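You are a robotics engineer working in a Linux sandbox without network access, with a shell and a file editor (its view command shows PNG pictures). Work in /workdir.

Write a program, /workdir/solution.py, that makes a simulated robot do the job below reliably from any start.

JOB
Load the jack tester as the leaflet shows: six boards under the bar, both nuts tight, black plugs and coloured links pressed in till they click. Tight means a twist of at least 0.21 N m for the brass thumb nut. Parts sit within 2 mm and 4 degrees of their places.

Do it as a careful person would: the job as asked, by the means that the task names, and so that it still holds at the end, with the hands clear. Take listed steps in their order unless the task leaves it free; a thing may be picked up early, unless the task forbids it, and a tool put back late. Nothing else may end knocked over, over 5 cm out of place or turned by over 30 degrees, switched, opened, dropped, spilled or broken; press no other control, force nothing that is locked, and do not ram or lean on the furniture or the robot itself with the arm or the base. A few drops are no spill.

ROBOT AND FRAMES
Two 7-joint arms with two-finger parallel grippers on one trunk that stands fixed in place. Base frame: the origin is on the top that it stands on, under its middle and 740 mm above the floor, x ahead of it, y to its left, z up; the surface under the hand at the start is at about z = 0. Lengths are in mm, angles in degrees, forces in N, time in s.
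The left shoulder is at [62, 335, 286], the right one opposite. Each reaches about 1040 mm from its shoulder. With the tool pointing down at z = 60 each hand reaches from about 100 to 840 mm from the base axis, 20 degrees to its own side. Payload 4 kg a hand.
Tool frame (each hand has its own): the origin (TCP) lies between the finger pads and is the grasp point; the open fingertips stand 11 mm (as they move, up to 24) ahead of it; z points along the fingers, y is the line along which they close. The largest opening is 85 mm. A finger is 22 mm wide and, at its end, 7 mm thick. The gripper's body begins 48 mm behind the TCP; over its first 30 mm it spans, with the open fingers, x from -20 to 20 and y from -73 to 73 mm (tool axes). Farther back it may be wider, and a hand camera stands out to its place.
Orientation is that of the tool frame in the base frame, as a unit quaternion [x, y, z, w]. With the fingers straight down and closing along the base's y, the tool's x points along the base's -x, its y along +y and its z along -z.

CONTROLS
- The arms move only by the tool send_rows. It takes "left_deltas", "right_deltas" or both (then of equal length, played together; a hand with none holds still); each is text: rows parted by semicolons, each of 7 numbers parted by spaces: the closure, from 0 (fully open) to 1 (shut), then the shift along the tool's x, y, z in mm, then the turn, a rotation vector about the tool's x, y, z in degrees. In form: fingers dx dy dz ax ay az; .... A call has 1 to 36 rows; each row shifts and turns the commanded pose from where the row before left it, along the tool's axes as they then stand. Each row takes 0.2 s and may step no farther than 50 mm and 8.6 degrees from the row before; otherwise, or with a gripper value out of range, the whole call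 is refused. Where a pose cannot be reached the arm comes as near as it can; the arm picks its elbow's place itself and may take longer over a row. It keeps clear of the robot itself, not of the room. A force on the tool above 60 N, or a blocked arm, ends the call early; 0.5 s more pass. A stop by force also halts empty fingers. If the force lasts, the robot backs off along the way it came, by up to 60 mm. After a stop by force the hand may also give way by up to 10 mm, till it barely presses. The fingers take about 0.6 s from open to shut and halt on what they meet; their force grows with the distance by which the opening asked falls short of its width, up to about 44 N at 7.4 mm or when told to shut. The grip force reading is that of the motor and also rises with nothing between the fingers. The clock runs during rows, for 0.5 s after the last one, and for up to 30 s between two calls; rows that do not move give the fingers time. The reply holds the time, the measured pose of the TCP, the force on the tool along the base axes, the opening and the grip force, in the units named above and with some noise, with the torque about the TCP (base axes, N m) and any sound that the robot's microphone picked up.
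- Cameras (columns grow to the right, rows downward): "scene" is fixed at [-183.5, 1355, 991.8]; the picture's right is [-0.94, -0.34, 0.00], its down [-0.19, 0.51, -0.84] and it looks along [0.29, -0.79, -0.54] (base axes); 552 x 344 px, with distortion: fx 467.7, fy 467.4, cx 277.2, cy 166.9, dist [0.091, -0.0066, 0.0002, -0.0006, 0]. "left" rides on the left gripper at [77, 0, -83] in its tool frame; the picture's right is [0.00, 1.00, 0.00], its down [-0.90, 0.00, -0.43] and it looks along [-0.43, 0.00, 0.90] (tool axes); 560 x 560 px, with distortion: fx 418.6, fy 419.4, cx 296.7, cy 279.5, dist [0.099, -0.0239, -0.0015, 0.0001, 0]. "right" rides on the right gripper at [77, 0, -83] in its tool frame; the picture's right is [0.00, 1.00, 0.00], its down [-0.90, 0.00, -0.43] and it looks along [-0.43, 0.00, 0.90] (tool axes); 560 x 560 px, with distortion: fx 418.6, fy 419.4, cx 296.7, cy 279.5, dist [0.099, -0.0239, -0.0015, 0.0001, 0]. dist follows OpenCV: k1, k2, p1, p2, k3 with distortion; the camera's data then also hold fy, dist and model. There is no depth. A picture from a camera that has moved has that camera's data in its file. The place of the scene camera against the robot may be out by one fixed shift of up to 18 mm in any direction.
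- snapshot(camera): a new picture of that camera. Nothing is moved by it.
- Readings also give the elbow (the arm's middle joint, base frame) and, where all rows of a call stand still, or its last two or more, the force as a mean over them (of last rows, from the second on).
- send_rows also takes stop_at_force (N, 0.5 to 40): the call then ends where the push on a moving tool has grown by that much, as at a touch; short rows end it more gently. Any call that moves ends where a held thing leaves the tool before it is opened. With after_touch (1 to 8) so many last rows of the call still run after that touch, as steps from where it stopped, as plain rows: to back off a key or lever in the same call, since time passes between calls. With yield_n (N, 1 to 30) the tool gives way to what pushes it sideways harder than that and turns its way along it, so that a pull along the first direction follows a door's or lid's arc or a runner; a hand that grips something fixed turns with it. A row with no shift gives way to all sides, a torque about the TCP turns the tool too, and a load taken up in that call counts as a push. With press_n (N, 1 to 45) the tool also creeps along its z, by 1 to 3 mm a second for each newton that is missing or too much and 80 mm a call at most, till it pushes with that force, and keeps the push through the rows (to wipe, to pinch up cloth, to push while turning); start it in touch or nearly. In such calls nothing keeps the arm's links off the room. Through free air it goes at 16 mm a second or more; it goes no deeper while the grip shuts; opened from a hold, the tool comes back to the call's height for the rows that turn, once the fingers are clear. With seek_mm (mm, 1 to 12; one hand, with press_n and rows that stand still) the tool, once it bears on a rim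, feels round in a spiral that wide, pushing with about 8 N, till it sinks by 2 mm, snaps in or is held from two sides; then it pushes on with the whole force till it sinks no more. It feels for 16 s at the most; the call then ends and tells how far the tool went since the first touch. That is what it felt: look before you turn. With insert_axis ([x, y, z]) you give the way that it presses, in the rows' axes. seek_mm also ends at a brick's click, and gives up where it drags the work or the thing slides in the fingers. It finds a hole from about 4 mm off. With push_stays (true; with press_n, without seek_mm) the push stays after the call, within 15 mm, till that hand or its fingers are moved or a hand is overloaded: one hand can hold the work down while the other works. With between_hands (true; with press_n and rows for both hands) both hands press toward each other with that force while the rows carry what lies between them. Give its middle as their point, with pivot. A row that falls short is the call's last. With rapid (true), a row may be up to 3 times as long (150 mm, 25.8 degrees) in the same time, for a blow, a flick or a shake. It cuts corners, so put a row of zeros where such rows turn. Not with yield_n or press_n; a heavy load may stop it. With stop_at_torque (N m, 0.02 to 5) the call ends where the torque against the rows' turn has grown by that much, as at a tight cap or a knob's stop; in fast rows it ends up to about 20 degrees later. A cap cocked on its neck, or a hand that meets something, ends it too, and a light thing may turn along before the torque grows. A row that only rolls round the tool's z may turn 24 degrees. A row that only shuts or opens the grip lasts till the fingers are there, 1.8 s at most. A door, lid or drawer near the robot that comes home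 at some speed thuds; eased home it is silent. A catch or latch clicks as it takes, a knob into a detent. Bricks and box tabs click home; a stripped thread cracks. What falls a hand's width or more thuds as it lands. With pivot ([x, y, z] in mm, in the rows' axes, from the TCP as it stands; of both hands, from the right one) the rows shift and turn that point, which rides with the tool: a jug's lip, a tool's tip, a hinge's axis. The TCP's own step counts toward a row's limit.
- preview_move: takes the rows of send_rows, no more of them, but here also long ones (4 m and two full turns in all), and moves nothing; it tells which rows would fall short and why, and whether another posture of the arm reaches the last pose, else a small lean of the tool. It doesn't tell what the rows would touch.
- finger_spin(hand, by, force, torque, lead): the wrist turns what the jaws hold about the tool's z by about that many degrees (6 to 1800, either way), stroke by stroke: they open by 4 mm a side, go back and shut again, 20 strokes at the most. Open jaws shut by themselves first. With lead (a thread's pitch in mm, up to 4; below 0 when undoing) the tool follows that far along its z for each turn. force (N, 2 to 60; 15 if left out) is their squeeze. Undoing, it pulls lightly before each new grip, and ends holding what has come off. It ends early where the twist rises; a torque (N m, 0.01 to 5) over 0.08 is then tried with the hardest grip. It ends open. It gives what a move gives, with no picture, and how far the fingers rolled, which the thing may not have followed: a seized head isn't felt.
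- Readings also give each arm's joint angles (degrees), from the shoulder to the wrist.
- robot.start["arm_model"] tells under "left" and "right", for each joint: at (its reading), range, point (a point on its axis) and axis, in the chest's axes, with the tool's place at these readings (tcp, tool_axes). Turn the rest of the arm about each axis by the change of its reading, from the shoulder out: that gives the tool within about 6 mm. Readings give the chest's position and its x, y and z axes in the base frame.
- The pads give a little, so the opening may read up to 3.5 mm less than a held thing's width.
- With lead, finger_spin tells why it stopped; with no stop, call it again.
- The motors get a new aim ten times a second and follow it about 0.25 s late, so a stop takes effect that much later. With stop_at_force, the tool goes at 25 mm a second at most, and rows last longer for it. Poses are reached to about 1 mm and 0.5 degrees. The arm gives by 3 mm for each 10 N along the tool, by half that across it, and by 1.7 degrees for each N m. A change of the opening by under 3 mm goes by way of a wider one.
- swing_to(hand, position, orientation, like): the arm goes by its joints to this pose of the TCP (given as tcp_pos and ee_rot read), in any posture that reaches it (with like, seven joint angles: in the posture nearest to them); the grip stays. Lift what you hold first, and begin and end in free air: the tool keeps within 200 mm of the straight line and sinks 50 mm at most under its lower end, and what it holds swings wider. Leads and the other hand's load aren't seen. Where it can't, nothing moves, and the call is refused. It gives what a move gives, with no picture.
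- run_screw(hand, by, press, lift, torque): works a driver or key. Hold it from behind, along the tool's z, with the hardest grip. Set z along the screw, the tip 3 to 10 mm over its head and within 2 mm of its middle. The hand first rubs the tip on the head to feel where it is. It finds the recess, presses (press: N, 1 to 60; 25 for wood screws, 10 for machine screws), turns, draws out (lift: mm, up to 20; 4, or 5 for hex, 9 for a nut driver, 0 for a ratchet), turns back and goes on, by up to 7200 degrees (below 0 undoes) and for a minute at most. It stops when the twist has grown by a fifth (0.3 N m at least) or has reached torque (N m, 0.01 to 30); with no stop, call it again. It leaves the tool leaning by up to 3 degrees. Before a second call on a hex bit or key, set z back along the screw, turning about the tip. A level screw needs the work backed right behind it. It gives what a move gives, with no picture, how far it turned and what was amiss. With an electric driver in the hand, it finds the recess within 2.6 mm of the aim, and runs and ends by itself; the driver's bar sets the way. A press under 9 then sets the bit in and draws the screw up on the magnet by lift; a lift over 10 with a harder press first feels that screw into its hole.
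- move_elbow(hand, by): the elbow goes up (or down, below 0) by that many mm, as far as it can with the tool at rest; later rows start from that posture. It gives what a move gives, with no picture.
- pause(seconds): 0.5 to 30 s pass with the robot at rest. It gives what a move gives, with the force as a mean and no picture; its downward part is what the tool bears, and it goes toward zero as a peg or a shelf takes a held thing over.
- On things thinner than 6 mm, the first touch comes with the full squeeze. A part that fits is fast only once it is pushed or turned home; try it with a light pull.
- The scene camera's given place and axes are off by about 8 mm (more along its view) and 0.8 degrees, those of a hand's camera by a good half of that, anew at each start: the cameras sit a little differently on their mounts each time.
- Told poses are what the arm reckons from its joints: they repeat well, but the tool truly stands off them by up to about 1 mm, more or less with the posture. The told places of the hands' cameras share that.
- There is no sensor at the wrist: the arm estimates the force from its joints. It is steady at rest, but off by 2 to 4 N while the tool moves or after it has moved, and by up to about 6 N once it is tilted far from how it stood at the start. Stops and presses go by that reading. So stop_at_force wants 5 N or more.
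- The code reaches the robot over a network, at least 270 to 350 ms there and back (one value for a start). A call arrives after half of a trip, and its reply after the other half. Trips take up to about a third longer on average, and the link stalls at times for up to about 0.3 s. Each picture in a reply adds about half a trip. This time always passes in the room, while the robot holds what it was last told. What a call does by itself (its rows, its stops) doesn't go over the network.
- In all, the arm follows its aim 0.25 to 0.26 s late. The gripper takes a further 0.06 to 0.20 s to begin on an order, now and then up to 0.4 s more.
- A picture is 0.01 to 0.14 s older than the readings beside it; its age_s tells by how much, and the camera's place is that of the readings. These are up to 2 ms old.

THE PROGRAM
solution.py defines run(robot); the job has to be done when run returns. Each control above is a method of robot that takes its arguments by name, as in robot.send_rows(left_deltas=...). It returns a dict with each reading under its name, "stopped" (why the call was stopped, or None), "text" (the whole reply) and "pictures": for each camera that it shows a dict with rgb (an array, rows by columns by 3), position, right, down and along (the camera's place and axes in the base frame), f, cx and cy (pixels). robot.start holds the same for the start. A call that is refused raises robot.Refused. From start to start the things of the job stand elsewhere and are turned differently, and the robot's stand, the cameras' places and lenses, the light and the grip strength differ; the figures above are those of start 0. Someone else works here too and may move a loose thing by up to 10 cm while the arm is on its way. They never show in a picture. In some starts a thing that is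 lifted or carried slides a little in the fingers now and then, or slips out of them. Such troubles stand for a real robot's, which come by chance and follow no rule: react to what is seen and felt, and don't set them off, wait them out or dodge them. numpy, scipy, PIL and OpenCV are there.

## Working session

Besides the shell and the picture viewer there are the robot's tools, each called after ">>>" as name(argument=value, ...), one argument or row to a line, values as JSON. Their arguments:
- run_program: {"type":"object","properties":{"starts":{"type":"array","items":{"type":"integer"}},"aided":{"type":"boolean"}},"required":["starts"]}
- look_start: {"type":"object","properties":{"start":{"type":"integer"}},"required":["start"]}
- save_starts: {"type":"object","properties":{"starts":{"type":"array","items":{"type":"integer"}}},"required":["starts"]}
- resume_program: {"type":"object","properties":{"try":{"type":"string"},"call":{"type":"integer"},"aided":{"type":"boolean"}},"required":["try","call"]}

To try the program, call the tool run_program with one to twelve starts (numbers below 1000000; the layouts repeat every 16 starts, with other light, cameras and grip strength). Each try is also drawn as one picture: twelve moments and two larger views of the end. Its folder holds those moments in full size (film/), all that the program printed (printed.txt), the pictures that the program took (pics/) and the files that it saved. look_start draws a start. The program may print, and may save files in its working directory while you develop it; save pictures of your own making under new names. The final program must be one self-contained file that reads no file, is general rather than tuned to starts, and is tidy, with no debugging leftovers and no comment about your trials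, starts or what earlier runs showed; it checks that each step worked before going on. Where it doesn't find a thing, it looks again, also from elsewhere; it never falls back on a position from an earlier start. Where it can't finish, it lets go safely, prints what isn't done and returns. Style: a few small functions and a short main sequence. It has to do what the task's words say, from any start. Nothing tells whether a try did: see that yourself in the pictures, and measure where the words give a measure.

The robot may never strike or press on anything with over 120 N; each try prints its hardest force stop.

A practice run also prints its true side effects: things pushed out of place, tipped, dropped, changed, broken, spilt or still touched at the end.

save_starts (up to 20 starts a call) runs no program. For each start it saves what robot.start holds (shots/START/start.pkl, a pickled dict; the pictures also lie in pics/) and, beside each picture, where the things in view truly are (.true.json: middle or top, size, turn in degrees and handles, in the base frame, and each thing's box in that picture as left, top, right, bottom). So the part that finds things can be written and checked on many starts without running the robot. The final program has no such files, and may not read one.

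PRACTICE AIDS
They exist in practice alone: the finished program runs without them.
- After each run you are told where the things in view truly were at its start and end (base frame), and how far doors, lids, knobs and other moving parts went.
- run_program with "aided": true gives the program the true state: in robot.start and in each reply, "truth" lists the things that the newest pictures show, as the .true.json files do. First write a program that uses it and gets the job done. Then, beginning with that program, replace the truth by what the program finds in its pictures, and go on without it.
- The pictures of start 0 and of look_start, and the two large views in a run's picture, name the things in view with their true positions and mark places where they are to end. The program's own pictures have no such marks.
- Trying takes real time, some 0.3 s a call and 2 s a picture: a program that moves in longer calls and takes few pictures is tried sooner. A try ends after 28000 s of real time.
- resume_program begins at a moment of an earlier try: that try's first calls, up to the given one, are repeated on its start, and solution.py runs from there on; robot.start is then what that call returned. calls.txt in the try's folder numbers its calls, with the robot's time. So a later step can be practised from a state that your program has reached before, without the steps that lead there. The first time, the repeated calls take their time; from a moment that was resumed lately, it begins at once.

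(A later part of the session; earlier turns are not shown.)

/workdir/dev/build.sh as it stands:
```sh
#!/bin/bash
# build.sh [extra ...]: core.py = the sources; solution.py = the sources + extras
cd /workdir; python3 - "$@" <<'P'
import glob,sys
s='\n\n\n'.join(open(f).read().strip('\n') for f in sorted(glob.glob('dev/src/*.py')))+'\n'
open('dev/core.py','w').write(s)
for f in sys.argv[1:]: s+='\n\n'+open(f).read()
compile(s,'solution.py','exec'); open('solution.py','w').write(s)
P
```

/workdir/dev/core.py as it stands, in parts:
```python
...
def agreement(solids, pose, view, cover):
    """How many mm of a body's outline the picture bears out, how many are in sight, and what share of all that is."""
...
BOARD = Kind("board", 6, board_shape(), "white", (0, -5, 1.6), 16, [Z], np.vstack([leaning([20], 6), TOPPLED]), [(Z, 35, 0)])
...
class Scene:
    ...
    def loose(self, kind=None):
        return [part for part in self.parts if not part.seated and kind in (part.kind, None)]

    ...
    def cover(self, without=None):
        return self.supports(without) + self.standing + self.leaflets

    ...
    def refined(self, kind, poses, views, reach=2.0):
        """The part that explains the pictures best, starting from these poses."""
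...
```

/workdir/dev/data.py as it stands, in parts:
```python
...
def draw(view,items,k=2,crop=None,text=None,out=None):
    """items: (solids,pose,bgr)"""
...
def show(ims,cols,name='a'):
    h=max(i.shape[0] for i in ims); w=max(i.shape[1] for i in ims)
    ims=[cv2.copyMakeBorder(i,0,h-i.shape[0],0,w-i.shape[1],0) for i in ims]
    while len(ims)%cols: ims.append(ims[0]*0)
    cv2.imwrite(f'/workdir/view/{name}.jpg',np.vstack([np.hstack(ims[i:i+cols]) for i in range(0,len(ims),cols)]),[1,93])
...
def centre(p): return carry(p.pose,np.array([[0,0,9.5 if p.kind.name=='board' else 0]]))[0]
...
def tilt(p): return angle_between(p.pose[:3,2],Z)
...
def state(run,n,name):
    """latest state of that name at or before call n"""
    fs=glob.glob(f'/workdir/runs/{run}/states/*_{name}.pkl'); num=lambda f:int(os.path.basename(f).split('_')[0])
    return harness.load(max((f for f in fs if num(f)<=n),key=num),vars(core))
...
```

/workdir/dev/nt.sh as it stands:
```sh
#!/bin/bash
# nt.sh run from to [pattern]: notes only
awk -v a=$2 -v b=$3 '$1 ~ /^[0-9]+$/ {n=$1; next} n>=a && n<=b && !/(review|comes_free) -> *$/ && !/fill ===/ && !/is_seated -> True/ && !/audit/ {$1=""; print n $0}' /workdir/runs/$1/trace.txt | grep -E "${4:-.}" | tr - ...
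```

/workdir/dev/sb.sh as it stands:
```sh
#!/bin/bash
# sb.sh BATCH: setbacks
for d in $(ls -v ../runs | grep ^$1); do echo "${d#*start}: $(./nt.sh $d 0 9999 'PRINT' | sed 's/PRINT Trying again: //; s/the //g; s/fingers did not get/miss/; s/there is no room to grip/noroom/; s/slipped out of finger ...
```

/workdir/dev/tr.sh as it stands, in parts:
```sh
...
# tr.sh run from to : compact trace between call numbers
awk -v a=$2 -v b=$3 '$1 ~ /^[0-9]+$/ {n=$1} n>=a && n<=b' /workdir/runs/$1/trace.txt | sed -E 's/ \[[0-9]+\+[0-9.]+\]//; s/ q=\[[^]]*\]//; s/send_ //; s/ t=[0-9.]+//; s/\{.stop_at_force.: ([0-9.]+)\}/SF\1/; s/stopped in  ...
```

>>> run_program(
  starts=[158,162,168,169,172,174,175,176,177,188,189,190],
  aided=true,
)

```text
start 158: the program ran to its end; ended at 2298 s after 835 calls; force stops 0; side effects: none; picture: runs/033_start158/film.png
truly, at the start (base frame, mm): jack board middle [172.0, 901.0, 9.0], turned 77.0 degrees; jack board middle [127.0, 660.0, 9.0], turned -70.0 degrees; jack board middle [438.0, 887.0, 9.0], turned -175.0 degrees; jack board middle [141.0, 725.0, 9.0], turned 116.0 degrees; jack board middle [464.0, 734.0, 9.0], turned -1.0 degrees; jack board middle [295.0, 750.0, 15.0], turned -14.0 degrees; clamp bar middle [455.0, 495.0, 21.0], turned -90.0 degrees; brass thumb nut middle [209.0, 219.0, 11.0], turned -16.0 degrees; brass thumb nut middle [267.0, 159.0, 8.0], turned -113.0 degrees; black test plug middle [165.0, 559.0, 7.0], turned 84.0 degrees; black test plug middle [462.0, 251.0, 7.0], turned -62.0 degrees; black test plug middle [382.0, 318.0, 7.0], turned 97.0 degrees; black test plug middle [443.0, 122.0, 7.0], turned -63.0 degrees; black test plug middle [320.0, 197.0, 25.0],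 turned -100.0 degrees; red link plug middle [105.0, 439.0, 20.0], turned -158.0 degrees; yellow link plug middle [128.0, 251.0, 20.0], turned -103.0 degrees
truly, at the end (base frame, mm): jack board middle [289.0, 395.0, 45.0], turned -90.0 degrees; jack board middle [289.0, 475.0, 45.0], turned -90.0 degrees; jack board middle [289.0, 435.0, 45.0], turned -90.0 degrees; jack board middle [289.0, 515.0, 45.0], turned -90.0 degrees; jack board middle [289.0, 595.0, 45.0], turned -90.0 degrees; jack board middle [289.0, 555.0, 45.0], turned -90.0 degrees; clamp bar middle [298.0, 496.0, 50.0], turned -90.0 degrees; brass thumb nut middle [297.0, 637.0, 62.0], turned -126.0 degrees; brass thumb nut middle [297.0, 353.0, 62.0], turned -94.0 degrees; black test plug middle [297.0, 475.0, 62.0], turned 50.0 degrees; black test plug middle [297.0, 435.0, 62.0], turned -169.0 degrees; black test plug middle [297.0, 555.0, 62.0], turned -170.0 degrees; black test plug middle [297.0, 395.0, 62.0], turned 178.0 degrees; black test plug middle [297.0, 515.0, 62.0], turned -143.0 degrees; black test plug middle [297.0, 595.0, 62.0], turned -42.0 degrees; red link plug middle [360.0, 585.0, 43.0], turned -90.0 degrees
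The tester is loaded.
real 2446 s, cpu 115 s

start 162: the program ran to its end; ended at 2143 s after 802 calls; force stops 0; side effects: none; picture: runs/033_start162/film.png
truly, at the start (base frame, mm): jack board middle [111.0, 213.0, 9.0], turned -1.0 degrees; jack board middle [300.0, 306.0, 15.0], turned 147.0 degrees; jack board middle [482.0, 316.0, 9.0], turned -180.0 degrees; jack board middle [483.0, 468.0, 9.0], turned 70.0 degrees; jack board middle [435.0, 382.0, 13.0], turned -26.0 degrees; jack board middle [383.0, 508.0, 9.0], turned -171.0 degrees; clamp bar middle [455.0, 95.0, 21.0], turned -90.0 degrees; brass thumb nut middle [409.0, -22.0, 8.0], turned -48.0 degrees; brass thumb nut middle [408.0, 105.0, 8.0], turned 117.0 degrees; black test plug middle [436.0, -241.0, 6.0], turned -135.0 degrees; black test plug middle [135.0, -78.0, 7.0], turned -61.0 degrees; black test plug middle [446.0, -100.0, 7.0], turned 38.0 degrees; black test plug middle [532.0, -175.0, 7.0], turned -155.0 degrees; black test plug middle [118.0, 5.0, 7.0], turned 67.0 degrees; black test plug middle [278.0, -249.0, 6.0], turned -91.0 degrees; red link plug middle [408.0, -74.0, 7.0], turned 0.0 degrees
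truly, at the end (base frame, mm): jack board middle [289.0, -5.0, 45.0], turned -90.0 degrees; jack board middle [289.0, 35.0, 45.0], turned -90.0 degrees; jack board middle [289.0, 115.0, 45.0], turned -90.0 degrees; jack board middle [289.0, 155.0, 45.0], turned -90.0 degrees; jack board middle [289.0, 76.0, 45.0], turned -90.0 degrees; jack board middle [289.0, 195.0, 45.0], turned -90.0 degrees; clamp bar middle [297.0, 95.0, 50.0], turned -90.0 degrees; brass thumb nut middle [297.0, -47.0, 62.0], turned -60.0 degrees; brass thumb nut middle [297.0, 237.0, 62.0], turned 115.0 degrees; black test plug middle [297.0, 75.0, 62.0], turned -27.0 degrees; black test plug middle [297.0, 155.0, 63.0], turned -145.0 degrees; black test plug middle [297.0, 195.0, 62.0], turned -120.0 degrees; black test plug middle [297.0, 35.0, 62.0], turned -155.0 degrees; black test plug middle [297.0, 116.0, 62.0], turned -121.0 degrees; black test plug middle [297.0, -5.0, 62.0], turned -71.0 degrees; red link plug middle [360.0, 185.0, 43.0], turned -90.0 degrees
The tester is loaded.
real 2355 s, cpu 124 s

start 168: the program ran to its end; ended at 2348 s after 922 calls; force stops 0; side effects: none; picture: runs/033_start168/film.png
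truly, at the start (base frame, mm): jack board middle [211.0, -21.0, 9.0], turned 61.0 degrees; jack board middle [327.0, 144.0, 15.0], turned 179.0 degrees; jack board middle [242.0, 229.0, 13.0], turned 55.0 degrees; jack board middle [475.0, 151.0, 9.0], turned 24.0 degrees; clamp bar middle [455.0, -105.0, 21.0], turned -90.0 degrees; brass thumb nut middle [434.0, -411.0, 8.0], turned 61.0 degrees; brass thumb nut middle [202.0, -407.0, 8.0], turned 166.0 degrees; black test plug middle [215.0, -183.0, 7.0], turned -88.0 degrees; black test plug middle [161.0, -356.0, 7.0], turned -117.0 degrees; black test plug middle [517.0, -391.0, 7.0], turned 3.0 degrees; black test plug middle [277.0, -290.0, 6.0], turned 103.0 degrees; black test plug middle [348.0, -440.0, 7.0], turned 69.0 degrees; black test plug middle [279.0, -457.0, 7.0], turned -107.0 degrees; red link plug middle [444.0, -307.0, 7.0], turned -42.0 degrees; yellow link plug middle [210.0, -489.0, 20.0], turned 34.0 degrees; blue link plug middle [499.0, -177.0, 20.0], turned 122.0 degrees
truly, at the end (base frame, mm): jack board middle [289.0, -45.0, 45.0], turned -90.0 degrees; jack board middle [289.0, -5.0, 45.0], turned -90.0 degrees; jack board middle [289.0, -164.0, 45.0], turned -90.0 degrees; jack board middle [289.0, -125.0, 45.0], turned -90.0 degrees; jack board middle [289.0, -85.0, 45.0], turned -90.0 degrees; jack board middle [289.0, -205.0, 45.0], turned -90.0 degrees; clamp bar middle [297.0, -105.0, 50.0], turned -90.0 degrees; brass thumb nut middle [297.0, 37.0, 62.0], turned 104.0 degrees; brass thumb nut middle [297.0, -247.0, 62.0], turned -139.0 degrees; black test plug middle [297.0, -45.0, 62.0], turned -94.0 degrees; black test plug middle [297.0, -85.0, 62.0], turned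 -150.0 degrees; black test plug middle [297.0, -5.0, 62.0], turned -142.0 degrees; black test plug middle [297.0, -125.0, 62.0], turned 31.0 degrees; black test plug middle [297.0, -164.0, 62.0], turned -148.0 degrees; black test plug middle [297.0, -205.0, 62.0], turned -40.0 degrees; red link plug middle [360.0, -15.0, 43.0], turned 90.0 degrees
The tester is loaded.
real 2456 s, cpu 118 s

start 169: the program ran to its end; ended at 2238 s after 847 calls; force stops 0; side effects: none; picture: runs/033_start169/film.png
truly, at the start (base frame, mm): jack board middle [292.0, 206.0, 15.0], turned 66.0 degrees; jack board middle [190.0, 293.0, 9.0], turned -65.0 degrees; jack board middle [165.0, -90.0, 9.0], turned 100.0 degrees; jack board middle [100.0, 37.0, 9.0], turned 57.0 degrees; jack board middle [116.0, 167.0, 9.0], turned -179.0 degrees; jack board middle [386.0, 223.0, 14.0], turned -150.0 degrees; clamp bar middle [463.0, 110.0, 15.0], turned 94.0 degrees; brass thumb nut middle [195.0, -143.0, 8.0], turned -85.0 degrees; brass thumb nut middle [456.0, -195.0, 13.0], turned -107.0 degrees; black test plug middle [376.0, -286.0, 18.0], turned 107.0 degrees; black test plug middle [540.0, -366.0, 7.0], turned -11.0 degrees; black test plug middle [584.0, -399.0, 7.0], turned 10.0 degrees; black test plug middle [478.0, -426.0, 7.0], turned 82.0 degrees; red link plug middle [150.0, -231.0, 20.0], turned -55.0 degrees; yellow link plug middle [198.0, -347.0, 7.0], turned 146.0 degrees; blue link plug middle [451.0, -283.0, 20.0], turned 82.0 degrees
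truly, at the end (base frame, mm): jack board middle [289.0, -5.0, 45.0], turned -90.0 degrees; jack board middle [289.0, -205.0, 45.0], turned -90.0 degrees; jack board middle [289.0, -125.0, 45.0], turned -90.0 degrees; jack board middle [289.0, -165.0, 45.0], turned -90.0 degrees; jack board middle [289.0, -45.0, 45.0], turned -90.0 degrees; jack board middle [289.0, -85.0, 45.0], turned -90.0 degrees; clamp bar middle [298.0, -105.0, 50.0], turned 90.0 degrees; brass thumb nut middle [297.0, -247.0, 62.0], turned -97.0 degrees; brass thumb nut middle [297.0, 37.0, 62.0], turned -103.0 degrees; black test plug middle [297.0, -45.0, 62.0], turned 80.0 degrees; black test plug middle [297.0, -85.0, 62.0], turned -141.0 degrees; black test plug middle [297.0, -5.0, 62.0], turned -144.0 degrees; black test plug middle [297.0, -165.0, 62.0], turned -154.0 degrees; black test plug middle [298.0, -206.0, 62.0], turned 93.0 degrees; black test plug middle [297.0, -125.0, 62.0], turned 173.0 degrees; red link plug middle [360.0, -15.0, 43.0], turned 90.0 degrees
The tester is loaded.
real 2397 s, cpu 105 s

start 172: the program ran to its end; ended at 2464 s after 967 calls; force stops 0; side effects: none; picture: runs/033_start172/film.png
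truly, at the start (base frame, mm): jack board middle [225.0, 93.0, 15.0], turned 105.0 degrees; jack board middle [108.0, 193.0, 9.0], turned -8.0 degrees; jack board middle [122.0, 58.0, 9.0], turned 33.0 degrees; jack board middle [25.0, -142.0, 9.0], turned -145.0 degrees; jack board middle [134.0, -56.0, 9.0], turned 33.0 degrees; jack board middle [439.0, 66.0, 9.0], turned -152.0 degrees; clamp bar middle [405.0, -155.0, 21.0], turned -90.0 degrees; brass thumb nut middle [149.0, -375.0, 8.0], turned -106.0 degrees; brass thumb nut middle [447.0, -114.0, 8.0], turned 13.0 degrees; black test plug middle [402.0, -404.0, 7.0], turned 137.0 degrees; black test plug middle [143.0, -142.0, 7.0], turned 139.0 degrees; black test plug middle [437.0, -474.0, 7.0], turned -6.0 degrees; black test plug middle [443.0, -155.0, 7.0], turned -170.0 degrees; black test plug middle [-21.0, -316.0, 7.0], turned -148.0 degrees; red link plug middle [415.0, -351.0, 20.0], turned -53.0 degrees; yellow link plug middle [164.0, -189.0, 20.0], turned -170.0 degrees
truly, at the end (base frame, mm): jack board middle [239.0, -95.0, 45.0], turned -90.0 degrees; jack board middle [239.0, -255.0, 45.0], turned -90.0 degrees; jack board middle [239.0, -135.0, 45.0], turned -90.0 degrees; jack board middle [239.0, -215.0, 45.0], turned -90.0 degrees; jack board middle [239.0, -175.0, 45.0], turned -89.0 degrees; jack board middle [239.0, -55.0, 45.0], turned -90.0 degrees; clamp bar middle [247.0, -155.0, 50.0], turned -90.0 degrees; brass thumb nut middle [247.0, -297.0, 62.0], turned -165.0 degrees; brass thumb nut middle [247.0, -13.0, 62.0], turned 28.0 degrees; black test plug middle [247.0, -175.0, 62.0], turned -73.0 degrees; black test plug middle [247.0, -135.0, 62.0], turned -65.0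 degrees; black test plug middle [247.0, -55.0, 62.0], turned -146.0 degrees; black test plug middle [247.0, -215.0, 62.0], turned -143.0 degrees; black test plug middle [247.0, -255.0, 62.0], turned -52.0 degrees; black test plug middle [247.0, -95.0, 62.0], turned -129.0 degrees; red link plug middle [310.0, -65.0, 43.0], turned -90.0 degrees
The tester is loaded.
real 2624 s, cpu 151 s

start 174: the program ran to its end; ended at 2275 s after 869 calls; force stops 0; side effects: none; picture: runs/033_start174/film.png
truly, at the start (base frame, mm): jack board middle [172.0, 901.0, 9.0], turned 77.0 degrees; jack board middle [127.0, 660.0, 9.0], turned -70.0 degrees; jack board middle [438.0, 887.0, 9.0], turned -175.0 degrees; jack board middle [141.0, 725.0, 9.0], turned 116.0 degrees; jack board middle [464.0, 734.0, 9.0], turned -1.0 degrees; jack board middle [295.0, 750.0, 15.0], turned -14.0 degrees; clamp bar middle [455.0, 495.0, 21.0], turned -90.0 degrees; brass thumb nut middle [267.0, 159.0, 8.0], turned -113.0 degrees; black test plug middle [165.0, 559.0, 7.0], turned 84.0 degrees; black test plug middle [63.0, 223.0, 7.0], turned -38.0 degrees; black test plug middle [462.0, 251.0, 7.0], turned -62.0 degrees; black test plug middle [382.0, 318.0, 7.0], turned 97.0 degrees; black test plug middle [443.0, 122.0, 7.0], turned -63.0 degrees; black test plug middle [320.0, 197.0, 25.0], turned -100.0 degrees; yellow link plug middle [128.0, 251.0, 20.0], turned -103.0 degrees; blue link plug middle [404.0, 488.0, 20.0], turned 63.0 degrees
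truly, at the end (base frame, mm): jack board middle [289.0, 435.0, 45.0], turned -90.0 degrees; jack board middle [289.0, 475.0, 45.0], turned -90.0 degrees; jack board middle [289.0, 395.0, 45.0], turned -91.0 degrees; jack board middle [289.0, 515.0, 45.0], turned -90.0 degrees; jack board middle [289.0, 595.0, 45.0], turned -90.0 degrees; jack board middle [289.0, 555.0, 45.0], turned -90.0 degrees; clamp bar middle [298.0, 495.0, 50.0], turned -90.0 degrees; brass thumb nut middle [297.0, 637.0, 62.0], turned -114.0 degrees; brass thumb nut middle [297.0, 353.0, 62.0], turned -92.0 degrees; black test plug middle [297.0, 515.0, 62.0], turned 73.0 degrees; black test plug middle [297.0, 435.0, 62.0], turned -129.0 degrees; black test plug middle [297.0, 555.0, 62.0], turned -155.0 degrees; black test plug middle [297.0, 395.0, 62.0], turned -89.0 degrees; black test plug middle [297.0, 475.0, 62.0], turned -138.0 degrees; black test plug middle [297.0, 595.0, 62.0], turned -30.0 degrees; red link plug middle [360.0, 585.0, 43.0], turned 90.0 degrees
The tester is loaded.
real 2534 s, cpu 117 s

start 175: the program ran to its end; ended at 1186 s after 481 calls; force stops 0; side effects: none; picture: runs/033_start175/film.png
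truly, at the start (base frame, mm): jack board middle [164.0, 431.0, 9.0], turned -41.0 degrees; jack board middle [286.0, 291.0, 15.0], turned 17.0 degrees; jack board middle [86.0, 242.0, 9.0], turned -113.0 degrees; jack board middle [377.0, 295.0, 15.0], turned 15.0 degrees; jack board middle [284.0, 358.0, 15.0], turned 26.0 degrees; jack board middle [456.0, 319.0, 9.0], turned 30.0 degrees; clamp bar middle [455.0, 95.0, 21.0], turned -90.0 degrees; brass thumb nut middle [431.0, -198.0, 11.0], turned -82.0 degrees; brass thumb nut middle [241.0, -250.0, 8.0], turned -117.0 degrees; black test plug middle [443.0, -100.0, 7.0], turned -109.0 degrees; black test plug middle [122.0, -253.0, 7.0], turned 97.0 degrees; black test plug middle [124.0, 12.0, 7.0], turned -77.0 degrees; black test plug middle [190.0, 140.0, 7.0], turned -23.0 degrees; black test plug middle [199.0, -171.0, 7.0], turned -16.0 degrees; black test plug middle [190.0, 20.0, 7.0], turned -5.0 degrees; red link plug middle [126.0, -172.0, 20.0], turned 150.0 degrees
truly, at the end (base frame, mm): jack board middle [288.0, -1.0, 52.0], turned 24.0 degrees; jack board middle [289.0, 115.0, 45.0], turned -90.0 degrees; jack board middle [289.0, 35.0, 45.0], turned -90.0 degrees; jack board middle [289.0, 155.0, 45.0], turned -90.0 degrees; jack board middle [289.0, 75.0, 45.0], turned -90.0 degrees; jack board middle [289.0, 195.0, 45.0], turned -89.0 degrees; clamp bar middle [455.0, 95.0, 21.0], turned -90.0 degrees; black test plug middle [443.0, -100.0, 7.0], turned -109.0 degrees; black test plug middle [122.0, -253.0, 7.0], turned 97.0 degrees; black test plug middle [124.0, 12.0, 7.0], turned -77.0 degrees; black test plug middle [190.0, 140.0, 7.0], turned -23.0 degrees; black test plug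 middle [199.0, -171.0, 7.0], turned -16.0 degrees; black test plug middle [190.0, 20.0, 7.0], turned -5.0 degrees; red link plug middle [126.0, -172.0, 20.0], turned 150.0 degrees; blue link plug middle [147.0, 75.0, 20.0], turned 67.0 degrees; blue drive gear middle [270.0, -765.0, 31.0], turned -90.0 degrees
Not done, because there were too many setbacks: board, bar, nut, nut, plug, plug, plug, plug, plug, plug, blue link, yellow link, red link
real 1555 s, cpu 291 s

start 176: the program ran to its end; ended at 2346 s after 928 calls; force stops 0; side effects: none; picture: runs/033_start176/film.png
truly, at the start (base frame, mm): jack board middle [370.0, 186.0, 15.0], turned -15.0 degrees; jack board middle [272.0, 264.0, 15.0], turned -79.0 degrees; jack board middle [217.0, 321.0, 14.0], turned -106.0 degrees; jack board middle [171.0, -56.0, 9.0], turned -70.0 degrees; jack board middle [409.0, 327.0, 13.0], turned -152.0 degrees; jack board middle [280.0, 386.0, 9.0], turned 135.0 degrees; clamp bar middle [486.0, -59.0, 8.0], turned -87.0 degrees; brass thumb nut middle [487.0, -295.0, 8.0], turned 119.0 degrees; brass thumb nut middle [206.0, -203.0, 14.0], turned 72.0 degrees; black test plug middle [90.0, -46.0, 7.0], turned -71.0 degrees; black test plug middle [91.0, -166.0, 7.0], turned 153.0 degrees; black test plug middle [445.0, -303.0, 6.0], turned 90.0 degrees; black test plug middle [480.0, -245.0, 7.0], turned -110.0 degrees; black test plug middle [218.0, -107.0, 7.0], turned 100.0 degrees; black test plug middle [413.0, -54.0, 7.0], turned 167.0 degrees; blue link plug middle [406.0, -141.0, 20.0], turned 110.0 degrees
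truly, at the end (base frame, mm): jack board middle [289.0, 95.0, 45.0], turned -89.0 degrees; jack board middle [289.0, 56.0, 45.0], turned -90.0 degrees; jack board middle [289.0, -105.0, 45.0], turned -89.0 degrees; jack board middle [289.0, 15.0, 45.0], turned -90.0 degrees; jack board middle [289.0, -25.0, 45.0], turned -90.0 degrees; jack board middle [289.0, -65.0, 45.0], turned -90.0 degrees; clamp bar middle [297.0, -5.0, 50.0], turned -90.0 degrees; brass thumb nut middle [297.0, 137.0, 62.0], turned 157.0 degrees; brass thumb nut middle [297.0, -147.0, 62.0], turned -177.0 degrees; black test plug middle [297.0, -65.0, 62.0], turned -94.0 degrees; black test plug middle [297.0, 56.0, 62.0], turned 64.0 degrees; black test plug middle [297.0, 15.0, 62.0], turned 18.0 degrees; black test plug middle [297.0, 95.0, 62.0], turned 176.0 degrees; black test plug middle [297.0, -25.0, 62.0], turned 137.0 degrees; black test plug middle [297.0, -105.0, 62.0], turned -82.0 degrees; red link plug middle [360.0, 85.0, 43.0], turned 90.0 degrees
The tester is loaded.
real 2493 s, cpu 131 s

start 177: the program ran to its end; ended at 2787 s after 879 calls; force stops 0; side effects: none; picture: runs/033_start177/film.png
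truly, at the start (base frame, mm): jack board middle [473.0, 268.0, 9.0], turned -154.0 degrees; jack board middle [259.0, 270.0, 15.0], turned 169.0 degrees; jack board middle [431.0, 386.0, 9.0], turned 109.0 degrees; jack board middle [172.0, 104.0, 9.0], turned 166.0 degrees; jack board middle [71.0, 153.0, 9.0], turned -20.0 degrees; jack board middle [479.0, 200.0, 9.0], turned 3.0 degrees; clamp bar middle [455.0, -5.0, 21.0], turned -90.0 degrees; brass thumb nut middle [168.0, -131.0, 8.0], turned 55.0 degrees; brass thumb nut middle [183.0, -330.0, 8.0], turned 147.0 degrees; black test plug middle [494.0, -79.0, 8.0], turned -93.0 degrees; black test plug middle [152.0, -6.0, 7.0], turned -111.0 degrees; black test plug middle [449.0, -277.0, 6.0], turned 1.0 degrees; black test plug middle [480.0, -239.0, 7.0], turned -73.0 degrees; black test plug middle [439.0, -192.0, 7.0], turned -122.0 degrees; yellow link plug middle [234.0, -345.0, 20.0], turned 73.0 degrees; blue link plug middle [123.0, -186.0, 20.0], turned -82.0 degrees
truly, at the end (base frame, mm): jack board middle [289.0, 15.0, 45.0], turned -90.0 degrees; jack board middle [289.0, 95.0, 45.0], turned -90.0 degrees; jack board middle [289.0, -65.0, 45.0], turned -90.0 degrees; jack board middle [289.0, -105.0, 45.0], turned -90.0 degrees; jack board middle [289.0, 55.0, 45.0], turned -91.0 degrees; jack board middle [289.0, -25.0, 45.0], turned -89.0 degrees; clamp bar middle [297.0, -5.0, 50.0], turned -90.0 degrees; brass thumb nut middle [297.0, -147.0, 62.0], turned -49.0 degrees; brass thumb nut middle [297.0, 137.0, 62.0], turned 159.0 degrees; black test plug middle [297.0, 95.0, 62.0], turned -88.0 degrees; black test plug middle [297.0, -65.0, 62.0], turned -121.0 degrees; black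 test plug middle [297.0, 15.0, 62.0], turned 176.0 degrees; black test plug middle [297.0, -25.0, 62.0], turned 68.0 degrees; black test plug middle [297.0, 55.0, 62.0], turned 168.0 degrees; black test plug middle [298.0, -105.0, 62.0], turned 84.0 degrees; red link plug middle [360.0, 85.0, 43.0], turned -90.0 degrees
The tester is loaded.
real 3067 s, cpu 127 s

start 188: the program ran to its end; ended at 2165 s after 810 calls; force stops 0; side effects: none; picture: runs/033_start188/film.png
truly, at the start (base frame, mm): jack board middle [225.0, 93.0, 15.0], turned 105.0 degrees; jack board middle [108.0, 193.0, 9.0], turned -8.0 degrees; jack board middle [122.0, 58.0, 9.0], turned 33.0 degrees; jack board middle [25.0, -142.0, 9.0], turned -145.0 degrees; jack board middle [134.0, -56.0, 9.0], turned 33.0 degrees; jack board middle [439.0, 66.0, 9.0], turned -152.0 degrees; clamp bar middle [405.0, -155.0, 21.0], turned -90.0 degrees; brass thumb nut middle [149.0, -375.0, 8.0], turned -106.0 degrees; brass thumb nut middle [447.0, -114.0, 8.0], turned 13.0 degrees; black test plug middle [402.0, -404.0, 7.0], turned 137.0 degrees; black test plug middle [143.0, -142.0, 7.0], turned 139.0 degrees; black test plug middle [437.0, -474.0, 7.0], turned -6.0 degrees; black test plug middle [443.0, -155.0, 7.0], turned -170.0 degrees; red link plug middle [415.0, -351.0, 20.0], turned -53.0 degrees; yellow link plug middle [164.0, -189.0, 20.0], turned -170.0 degrees; blue link plug middle [315.0, -497.0, 20.0], turned 111.0 degrees
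truly, at the end (base frame, mm): jack board middle [239.0, -55.0, 45.0], turned -89.0 degrees; jack board middle [239.0, -255.0, 45.0], turned -90.0 degrees; jack board middle [239.0, -95.0, 45.0], turned -90.0 degrees; jack board middle [239.0, -215.0, 45.0], turned -90.0 degrees; jack board middle [239.0, -175.0, 45.0], turned -90.0 degrees; jack board middle [239.0, -135.0, 45.0], turned -90.0 degrees; clamp bar middle [247.0, -154.0, 50.0], turned -90.0 degrees; brass thumb nut middle [247.0, -297.0, 62.0], turned -170.0 degrees; brass thumb nut middle [247.0, -13.0, 62.0], turned 31.0 degrees; black test plug middle [247.0, -175.0, 62.0], turned -148.0 degrees; black test plug middle [247.0, -135.0, 62.0], turned 111.0 degrees; black test plug middle [247.0, -55.0, 62.0], turned -133.0 degrees; black test plug middle [247.0, -255.0, 62.0], turned -170.0 degrees; black test plug middle [248.0, -215.0, 62.0], turned 94.0 degrees; black test plug middle [247.0, -95.0, 62.0], turned -151.0 degrees; red link plug middle [310.0, -65.0, 43.0], turned -90.0 degrees
The tester is loaded.
real 2361 s, cpu 111 s

start 189: the program ran to its end; ended at 2260 s after 883 calls; force stops 0; side effects: none; picture: runs/033_start189/film.png
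truly, at the start (base frame, mm): jack board middle [84.0, 667.0, 9.0], turned -149.0 degrees; jack board middle [361.0, 681.0, 15.0], turned -113.0 degrees; jack board middle [222.0, 547.0, 9.0], turned 179.0 degrees; jack board middle [325.0, 815.0, 9.0], turned -117.0 degrees; jack board middle [262.0, 724.0, 14.0], turned 50.0 degrees; jack board middle [416.0, 786.0, 9.0], turned -34.0 degrees; clamp bar middle [455.0, 395.0, 21.0], turned -90.0 degrees; brass thumb nut middle [280.0, 215.0, 14.0], turned -180.0 degrees; brass thumb nut middle [191.0, 120.0, 8.0], turned -56.0 degrees; black test plug middle [509.0, 72.0, 7.0], turned 75.0 degrees; black test plug middle [373.0, 213.0, 14.0], turned 69.0 degrees; black test plug middle [616.0, 194.0, 7.0], turned -167.0 degrees; black test plug middle [230.0, 18.0, 18.0], turned 25.0 degrees; black test plug middle [565.0, 128.0, 7.0], turned -18.0 degrees; red link plug middle [362.0, 50.0, 20.0], turned -116.0 degrees; yellow link plug middle [404.0, 254.0, 20.0], turned -116.0 degrees
truly, at the end (base frame, mm): jack board middle [289.0, 335.0, 45.0], turned -90.0 degrees; jack board middle [289.0, 455.0, 45.0], turned -90.0 degrees; jack board middle [289.0, 295.0, 45.0], turned -90.0 degrees; jack board middle [289.0, 375.0, 45.0], turned -90.0 degrees; jack board middle [289.0, 415.0, 45.0], turned -90.0 degrees; jack board middle [289.0, 495.0, 45.0], turned -90.0 degrees; clamp bar middle [297.0, 395.0, 50.0], turned -90.0 degrees; brass thumb nut middle [297.0, 253.0, 62.0], turned 7.0 degrees; brass thumb nut middle [297.0, 537.0, 62.0], turned 26.0 degrees; black test plug middle [297.0, 375.0, 62.0], turned -110.0 degrees; black test plug middle [297.0, 495.0, 63.0], turned -128.0 degrees; black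 test plug middle [297.0, 415.0, 62.0], turned -129.0 degrees; black test plug middle [297.0, 335.0, 62.0], turned -112.0 degrees; black test plug middle [296.0, 295.0, 62.0], turned -164.0 degrees; black test plug middle [297.0, 455.0, 62.0], turned 50.0 degrees; red link plug middle [360.0, 485.0, 43.0], turned -90.0 degrees
The tester is loaded.
real 2424 s, cpu 119 s

start 190: the program ran to its end; ended at 2307 s after 790 calls; force stops 0; side effects: none; picture: runs/033_start190/film.png
truly, at the start (base frame, mm): jack board middle [172.0, 901.0, 9.0], turned 77.0 degrees; jack board middle [126.0, 660.0, 9.0], turned -70.0 degrees; jack board middle [438.0, 887.0, 9.0], turned -175.0 degrees; jack board middle [140.0, 725.0, 9.0], turned 116.0 degrees; jack board middle [464.0, 735.0, 9.0], turned 0.0 degrees; jack board middle [295.0, 750.0, 15.0], turned -14.0 degrees; clamp bar middle [455.0, 495.0, 21.0], turned -90.0 degrees; brass thumb nut middle [209.0, 219.0, 11.0], turned -16.0 degrees; brass thumb nut middle [267.0, 159.0, 8.0], turned -113.0 degrees; black test plug middle [164.0, 559.0, 7.0], turned 84.0 degrees; black test plug middle [462.0, 251.0, 7.0], turned -62.0 degrees; black test plug middle [443.0, 122.0, 7.0], turned -63.0 degrees; black test plug middle [320.0, 197.0, 25.0], turned -100.0 degrees; red link plug middle [105.0, 439.0, 20.0], turned -158.0 degrees; yellow link plug middle [128.0, 251.0, 20.0], turned -103.0 degrees; blue link plug middle [404.0, 488.0, 20.0], turned 63.0 degrees
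truly, at the end (base frame, mm): jack board middle [289.0, 436.0, 45.0], turned -90.0 degrees; jack board middle [289.0, 476.0, 45.0], turned -90.0 degrees; jack board middle [289.0, 395.0, 45.0], turned -90.0 degrees; jack board middle [289.0, 515.0, 45.0], turned -90.0 degrees; jack board middle [289.0, 595.0, 45.0], turned -90.0 degrees; jack board middle [289.0, 555.0, 45.0], turned -90.0 degrees; clamp bar middle [297.0, 496.0, 50.0], turned -90.0 degrees; brass thumb nut middle [297.0, 353.0, 62.0], turned -97.0 degrees; brass thumb nut middle [297.0, 637.0, 62.0], turned -41.0 degrees; black test plug middle [297.0, 515.0, 62.0], turned 76.0 degrees; black test plug middle [297.0, 436.0, 62.0], turned -162.0 degrees; black test plug middle [297.0, 555.0, 62.0], turned -137.0 degrees; black test plug middle [297.0, 395.0, 62.0], turned 19.0 degrees; black test plug middle [297.0, 476.0, 62.0], turned -155.0 degrees; black test plug middle [297.0, 595.0, 62.0], turned -9.0 degrees; red link plug middle [360.0, 585.0, 43.0], turned 90.0 degrees
The tester is loaded.
real 2579 s, cpu 110 s
```

```bash
cd /workdir/dev; cp -r src ../keep/src_033; ./build.sh; ./sb.sh 033; for s in 158 162 168 169 172 174 176 177 188 189 190; do echo -n "$s: "; grep -E "comes_free -> 9|finge " ../runs/033_start$s/trace.txt | sed -E 's/.*comes_free -> 9 (T|F).*/\1/; s/.*torque.: ([0-9.]+).*rolled: ([0-9]+).0 \| strokes: [0-9]+/\2/; s/ \| stopped: the twist at the wrist rose to the torque asked for/! /' | tr '\n' ' ' | cut -c1-900; echo; done
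```

```text
158:  | 831  loaded.
162:  | 794  loaded.
168:  | 79 miss board. | 228 no board gone. | 913  loaded.
169:  | 202 miss board. | 217 no board gone. | 840  loaded.
172:  | 123 board SLIP. | 240 miss board. | 250 no board gone. | 263 board SLIP. | 723 no plug gone. | 960  loaded.
174:  | 95 board did not go in. | 867  loaded.
175:  | 228 board SLIP. | 242 no board gone.+++++++++++++++++++++++++++++ | 477 PRINT Not done, because there were too many setbacks: board, bar, nut, nut, plug, plug, plug, plug, plug, plug, blue link, yellow link, red link
176:  | 259 miss bar. | 923  loaded.
177:  | 120 miss board. | 228 no board gone. | 319 nut SLIP. | 331 no nut gone. | 877  loaded.
188:  | 801  loaded.
189:  | 878  loaded.
190:  | 786  loaded.
158: F 600 600 600 355!  F 600 600 600 342!  

162: F 600 600 600 345!  F 600 600 600 351!  

168: F 600 600 600 341!  F 600 600 600 346!  

169: F 600 600 600 543!  F 600 600 600 372!  

172: F 600 600 600 360!  F 600 600 600 333!  

174: F 600 600 600 334!  F 600 600 600 332!  

176: F 600 600 600 363!  F 600 600 600 333!  

177: F 600 600 600 600 600 458 328 600 16!  F 600 600 600 600 600 459 491!  

188: F 600 600 600 372!  F 600 600 600 545!  

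189: F 600 600 600 361!  F 600 600 600 367!  

190: F 600 600 600 530!  F 600 600 600 600 559 353!  
```

```bash
cd /workdir/dev; ./nt.sh 033_start175 180 330 . 200
```

```text
182 take board[-229,147,0]t0s0.83
182 take_hold right w11 gap21 cost2.1 tilt15 skew[0. 0.] at[ 96.4 236.6 37.1]
201 measure_load -> board lean15 nv2 s0.56 [-0.1 0.1 -0.2 0. -0.2 0.8]
207 lower -> [0.1 0.2 1.7 0.1 0.2 0.4]
208 set_in -> True [ 0.2 0.5 -0.1 0.2 0.2 0.3]
217 take board[-152,336,0]t0s0.84
217 take_hold right w11 gap21 cost2.2 tilt15 skew[0. 0.] at[169.9 434.1 37.1]
228 PRINT Trying again: the board slipped out of the fingers.
237 review -> -board[-17,-67,112]t0s0.00
242 review -> +board[-24,-102,57]t125s0.69
242 PRINT Trying again: no board is where one was expected.
247 review -> -board[-24,-102,57]t125s0.00
251 review -> +board[-24,-102,57]t125s0.67
251 PRINT Trying again: no board is where one was expected.
256 review -> -board[-24,-102,57]t125s0.00
260 review -> +board[-24,-102,57]t126s0.69
260 PRINT Trying again: no board is where one was expected.
264 review -> -board[-24,-102,57]t126s0.00
268 review -> +board[-24,-102,58]t125s0.70
268 PRINT Trying again: no board is where one was expected.
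272 review -> -board[-24,-102,58]t125s0.00
276 review -> +board[-24,-102,57]t125s0.70
276 PRINT Trying again: no board is where one was expected.
280 review -> -board[-24,-102,57]t125s0.00
284 review -> +board[-24,-102,57]t125s0.70
284 PRINT Trying again: no board is where one was expected.
288 review -> -board[-24,-102,57]t125s0.00
292 review -> +board[-24,-102,57]t125s0.71
292 PRINT Trying again: no board is where one was expected.
296 review -> -board[-24,-102,57]t125s0.00
300 review -> +board[-24,-102,57]t125s0.70
300 PRINT Trying again: no board is where one was expected.
304 review -> -board[-24,-102,57]t125s0.00
308 review -> +board[-24,-102,57]t125s0.70
308 PRINT Trying again: no board is where one was expected.
312 review -> -board[-24,-102,57]t125s0.00
316 review -> +board[-24,-102,57]t125s0.70
316 PRINT Trying again: no board is where one was expected.
320 review -> -board[-24,-102,57]t125s0.00
324 review -> +board[-24,-102,57]t125s0.69
324 PRINT Trying again: no board is where one was expected.
328 review -> -board[-24,-102,57]t125s0.00
```

```bash
cd /workdir/dev; for s in 177 190; do grep -E " finge " ../runs/033_start$s/trace.txt | sed -E "s/\[[0-9+.]*\] finge//; s/'by': 600,'force': 20,//; s/,'lead': 1.25//; s/q=\[[^]]*\]//" | cut -c1-330; done; grep -E "gap=2[78]" ../runs/033_start177/trace.txt | tail -1 | cut -c1-200
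cat > t_a.py <<'E'
from data import *
ims=[]
for n in (237,242,247):
    cell,views,middle,extent,kinds=state('033_start175',n,'review')
    if n==237: pose=[p for p in state('033_start175',247,'review')[0].loose(BOARD)][0].pose
    p=cell.refined(BOARD,[pose],views,3)
    print(n,p and (centre(p),tilt(p),p.score,p.evidence),[np.array(agreement(BOARD.shape,(p.pose if p else pose),v,cell.cover())) for v in views],[(t['centre'],t['tilt']) for t in views[0].truth if t['name']=='jack board' and t['centre'][1]<10])
    ims+=[draw(v,[(BOARD.shape,p.pose if p else pose,(0,0,255))],3,(pose[:3,3],45),str(v.n),400) for v in views]
show(ims,3)
E
python3 t_a.py
```

```text
369  l {'torque': 0.29} t=849.8 p=[297.2,137.4,80.0] F=[-0.4,-1.0,-0.6] gap=41.1/0.0  fingers rolled: 600.0 | strokes: 4
371  l {'torque': 0.29} t=898.3 p=[297.1,137.3,79.6] F=[-0.6,0.9,0.4] gap=41.1/0.1  fingers rolled: 600.0 | strokes: 5
374  l {'torque': 0.29} t=957.1 p=[296.7,137.9,79.7] F=[-1.3,-0.9,0.4] gap=41.7/0.1  fingers rolled: 600.0 | strokes: 5
380  l {'torque': 0.29} t=1026.8 p=[296.7,137.7,82.2] F=[-0.5,0.0,-0.9] gap=42.0/0.1  fingers rolled: 600.0 | strokes: 7
385  l {'torque': 0.29} t=1099.1 p=[297.2,137.2,84.7] F=[-1.2,0.2,-0.9] gap=42.9/0.1  fingers rolled: 600.0 | strokes: 7
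391  l {'torque': 0.27} t=1182.3 p=[297.1,137.3,85.4] F=[-0.3,0.6,-1.3] gap=42.0/0.1  fingers rolled: 458.0 | strokes: 8
393  l {'torque': 0.25} t=1244.6 p=[296.7,137.3,84.1] F=[-0.9,-0.1,-1.5] gap=42.0/0.0  fingers rolled: 328.0 | strokes: 8
398  l {'torque': 0.24} t=1314.8 p=[297.3,136.8,84.7] F=[-0.1,1.7,0.4] gap=42.9/0.1  fingers rolled: 600.0 | strokes: 7
404  l {'torque': 0.23} t=1344.1 p=[296.8,137.1,82.0] F=[0.0,0.7,-0.1] gap=42.0/0.1  fingers rolled: 16.0 | strokes: 2 | stopped: the twist at the wrist rose to the torque asked for
462  l {'torque': 0.29} t=1504.3 p=[296.9,-146.4,80.8] F=[-1.5,-0.6,-0.8] gap=41.7/0.1  fingers rolled: 600.0 | strokes: 5
464  l {'torque': 0.29} t=1552.8 p=[296.9,-146.8,79.9] F=[0.0,-0.2,-0.9] gap=41.7/0.1  fingers rolled: 600.0 | strokes: 5
470  l {'torque': 0.29} t=1615.4 p=[297.3,-146.6,80.0] F=[-0.9,-0.4,-0.6] gap=41.7/0.1  fingers rolled: 600.0 | strokes: 5
476  l {'torque': 0.29} t=1691.8 p=[297.2,-146.8,78.6] F=[-1.0,-0.4,-1.1] gap=41.7/0.0  fingers rolled: 600.0 | strokes: 8
480  l {'torque': 0.29} t=1750.8 p=[297.2,-146.4,82.2] F=[-0.9,0.5,0.3] gap=41.7/0.2  fingers rolled: 600.0 | strokes: 5
485  l {'torque': 0.27} t=1822.7 p=[297.5,-146.5,82.3] F=[-0.1,-0.1,-0.5] gap=41.7/0.0  fingers rolled: 459.0 | strokes: 7
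488  l {'torque': 0.25} t=1899.7 p=[297.1,-146.3,82.5] F=[-2.2,-0.5,0.2] gap=42.0/0.0  fingers rolled: 491.0 | strokes: 9 | stopped: the twist at the wrist rose to the torque asked for
320  l {'torque': 0.29} t=775.3 p=[296.6,637.3,80.5] F=[0.4,-1.4,-1.8] gap=41.6/0.1  fingers rolled: 600.0 | strokes: 5
326  l {'torque': 0.29} t=829.0 p=[296.9,637.3,80.5] F=[-0.2,-0.2,-1.0] gap=41.6/0.0  fingers rolled: 600.0 | strokes: 4
329  l {'torque': 0.29} t=888.1 p=[296.8,637.0,78.4] F=[0.2,-1.6,0.0] gap=41.6/0.1  fingers rolled: 600.0 | strokes: 5
331  l {'torque': 0.29} t=957.5 p=[296.3,637.2,81.4] F=[-0.2,-1.7,1.1] gap=41.9/0.0  fingers rolled: 530.0 | strokes: 8 | stopped: the twist at the wrist rose to the torque asked for
369  r {'torque': 0.29} t=1104.6 p=[297.2,353.2,79.4] F=[1.9,0.1,0.3] gap=41.2/0.1  fingers rolled: 600.0 | strokes: 5
372  r {'torque': 0.29} t=1154.5 p=[296.9,353.0,79.9] F=[0.6,-0.6,0.2] gap=41.2/0.0  fingers rolled: 600.0 | strokes: 5
374  r {'torque': 0.29} t=1212.2 p=[295.7,352.6,79.9] F=[2.2,-0.6,-0.2] gap=41.2/0.1  fingers rolled: 600.0 | strokes: 5
380  r {'torque': 0.29} t=1278.3 p=[298.0,353.5,79.2] F=[0.8,-0.4,0.7] gap=41.6/0.1  fingers rolled: 600.0 | strokes: 7
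385  r {'torque': 0.29} t=1351.9 p=[296.8,352.9,78.7] F=[0.5,-1.1,0.6] gap=42.5/0.1  fingers rolled: 559.0 | strokes: 6
389  r {'torque': 0.27} t=1410.5 p=[296.9,353.0,79.1] F=[2.1,-0.2,1.2] gap=41.2/0.1  fingers rolled: 353.0 | strokes: 7 | stopped: the twist at the wrist rose to the torque asked for
455 [1762+1.3] send_ l n=9 {'stop_at_force': 9} t=1449.5 p=[297.0,-146.6,91.3] F=[-0.8,-0.1,1.0] gap=27.6/23.7 q=[60,43,-6,85,6,52,33] stopped in row 3 (left hand): the force on the tool changed by as
237 (array([287.33,  -0.79,  52.59]), np.float64(124.71176425638045), np.float64(0.4862162508689258), np.float64(8.142708608894978)) [array([ 69.68, 108.25,   1.  ]), array([ 39.64, 116.58,   1.  ])] [([288.0, -1.0, 52.0], 123)]
242 (array([287.15,  -0.6 ,  51.78]), np.float64(125.48883749137785), np.float64(0.6857772311133344), np.float64(62.50080624395642)) [array([ 95.04, 140.18,   1.  ]), array([ 86.75, 124.91,   1.  ])] [([288.0, -1.0, 52.0], 123)]
247 (array([287.  ,  -0.56,  50.9 ]), np.float64(125.72935670942996), np.float64(0.6088693507298069), np.float64(39.90883817158988)) [array([ 73.28, 117.97,   1.  ]), array([ 79.67, 133.24,   1.  ])] [([288.0, -1.0, 52.0], 123)]
```

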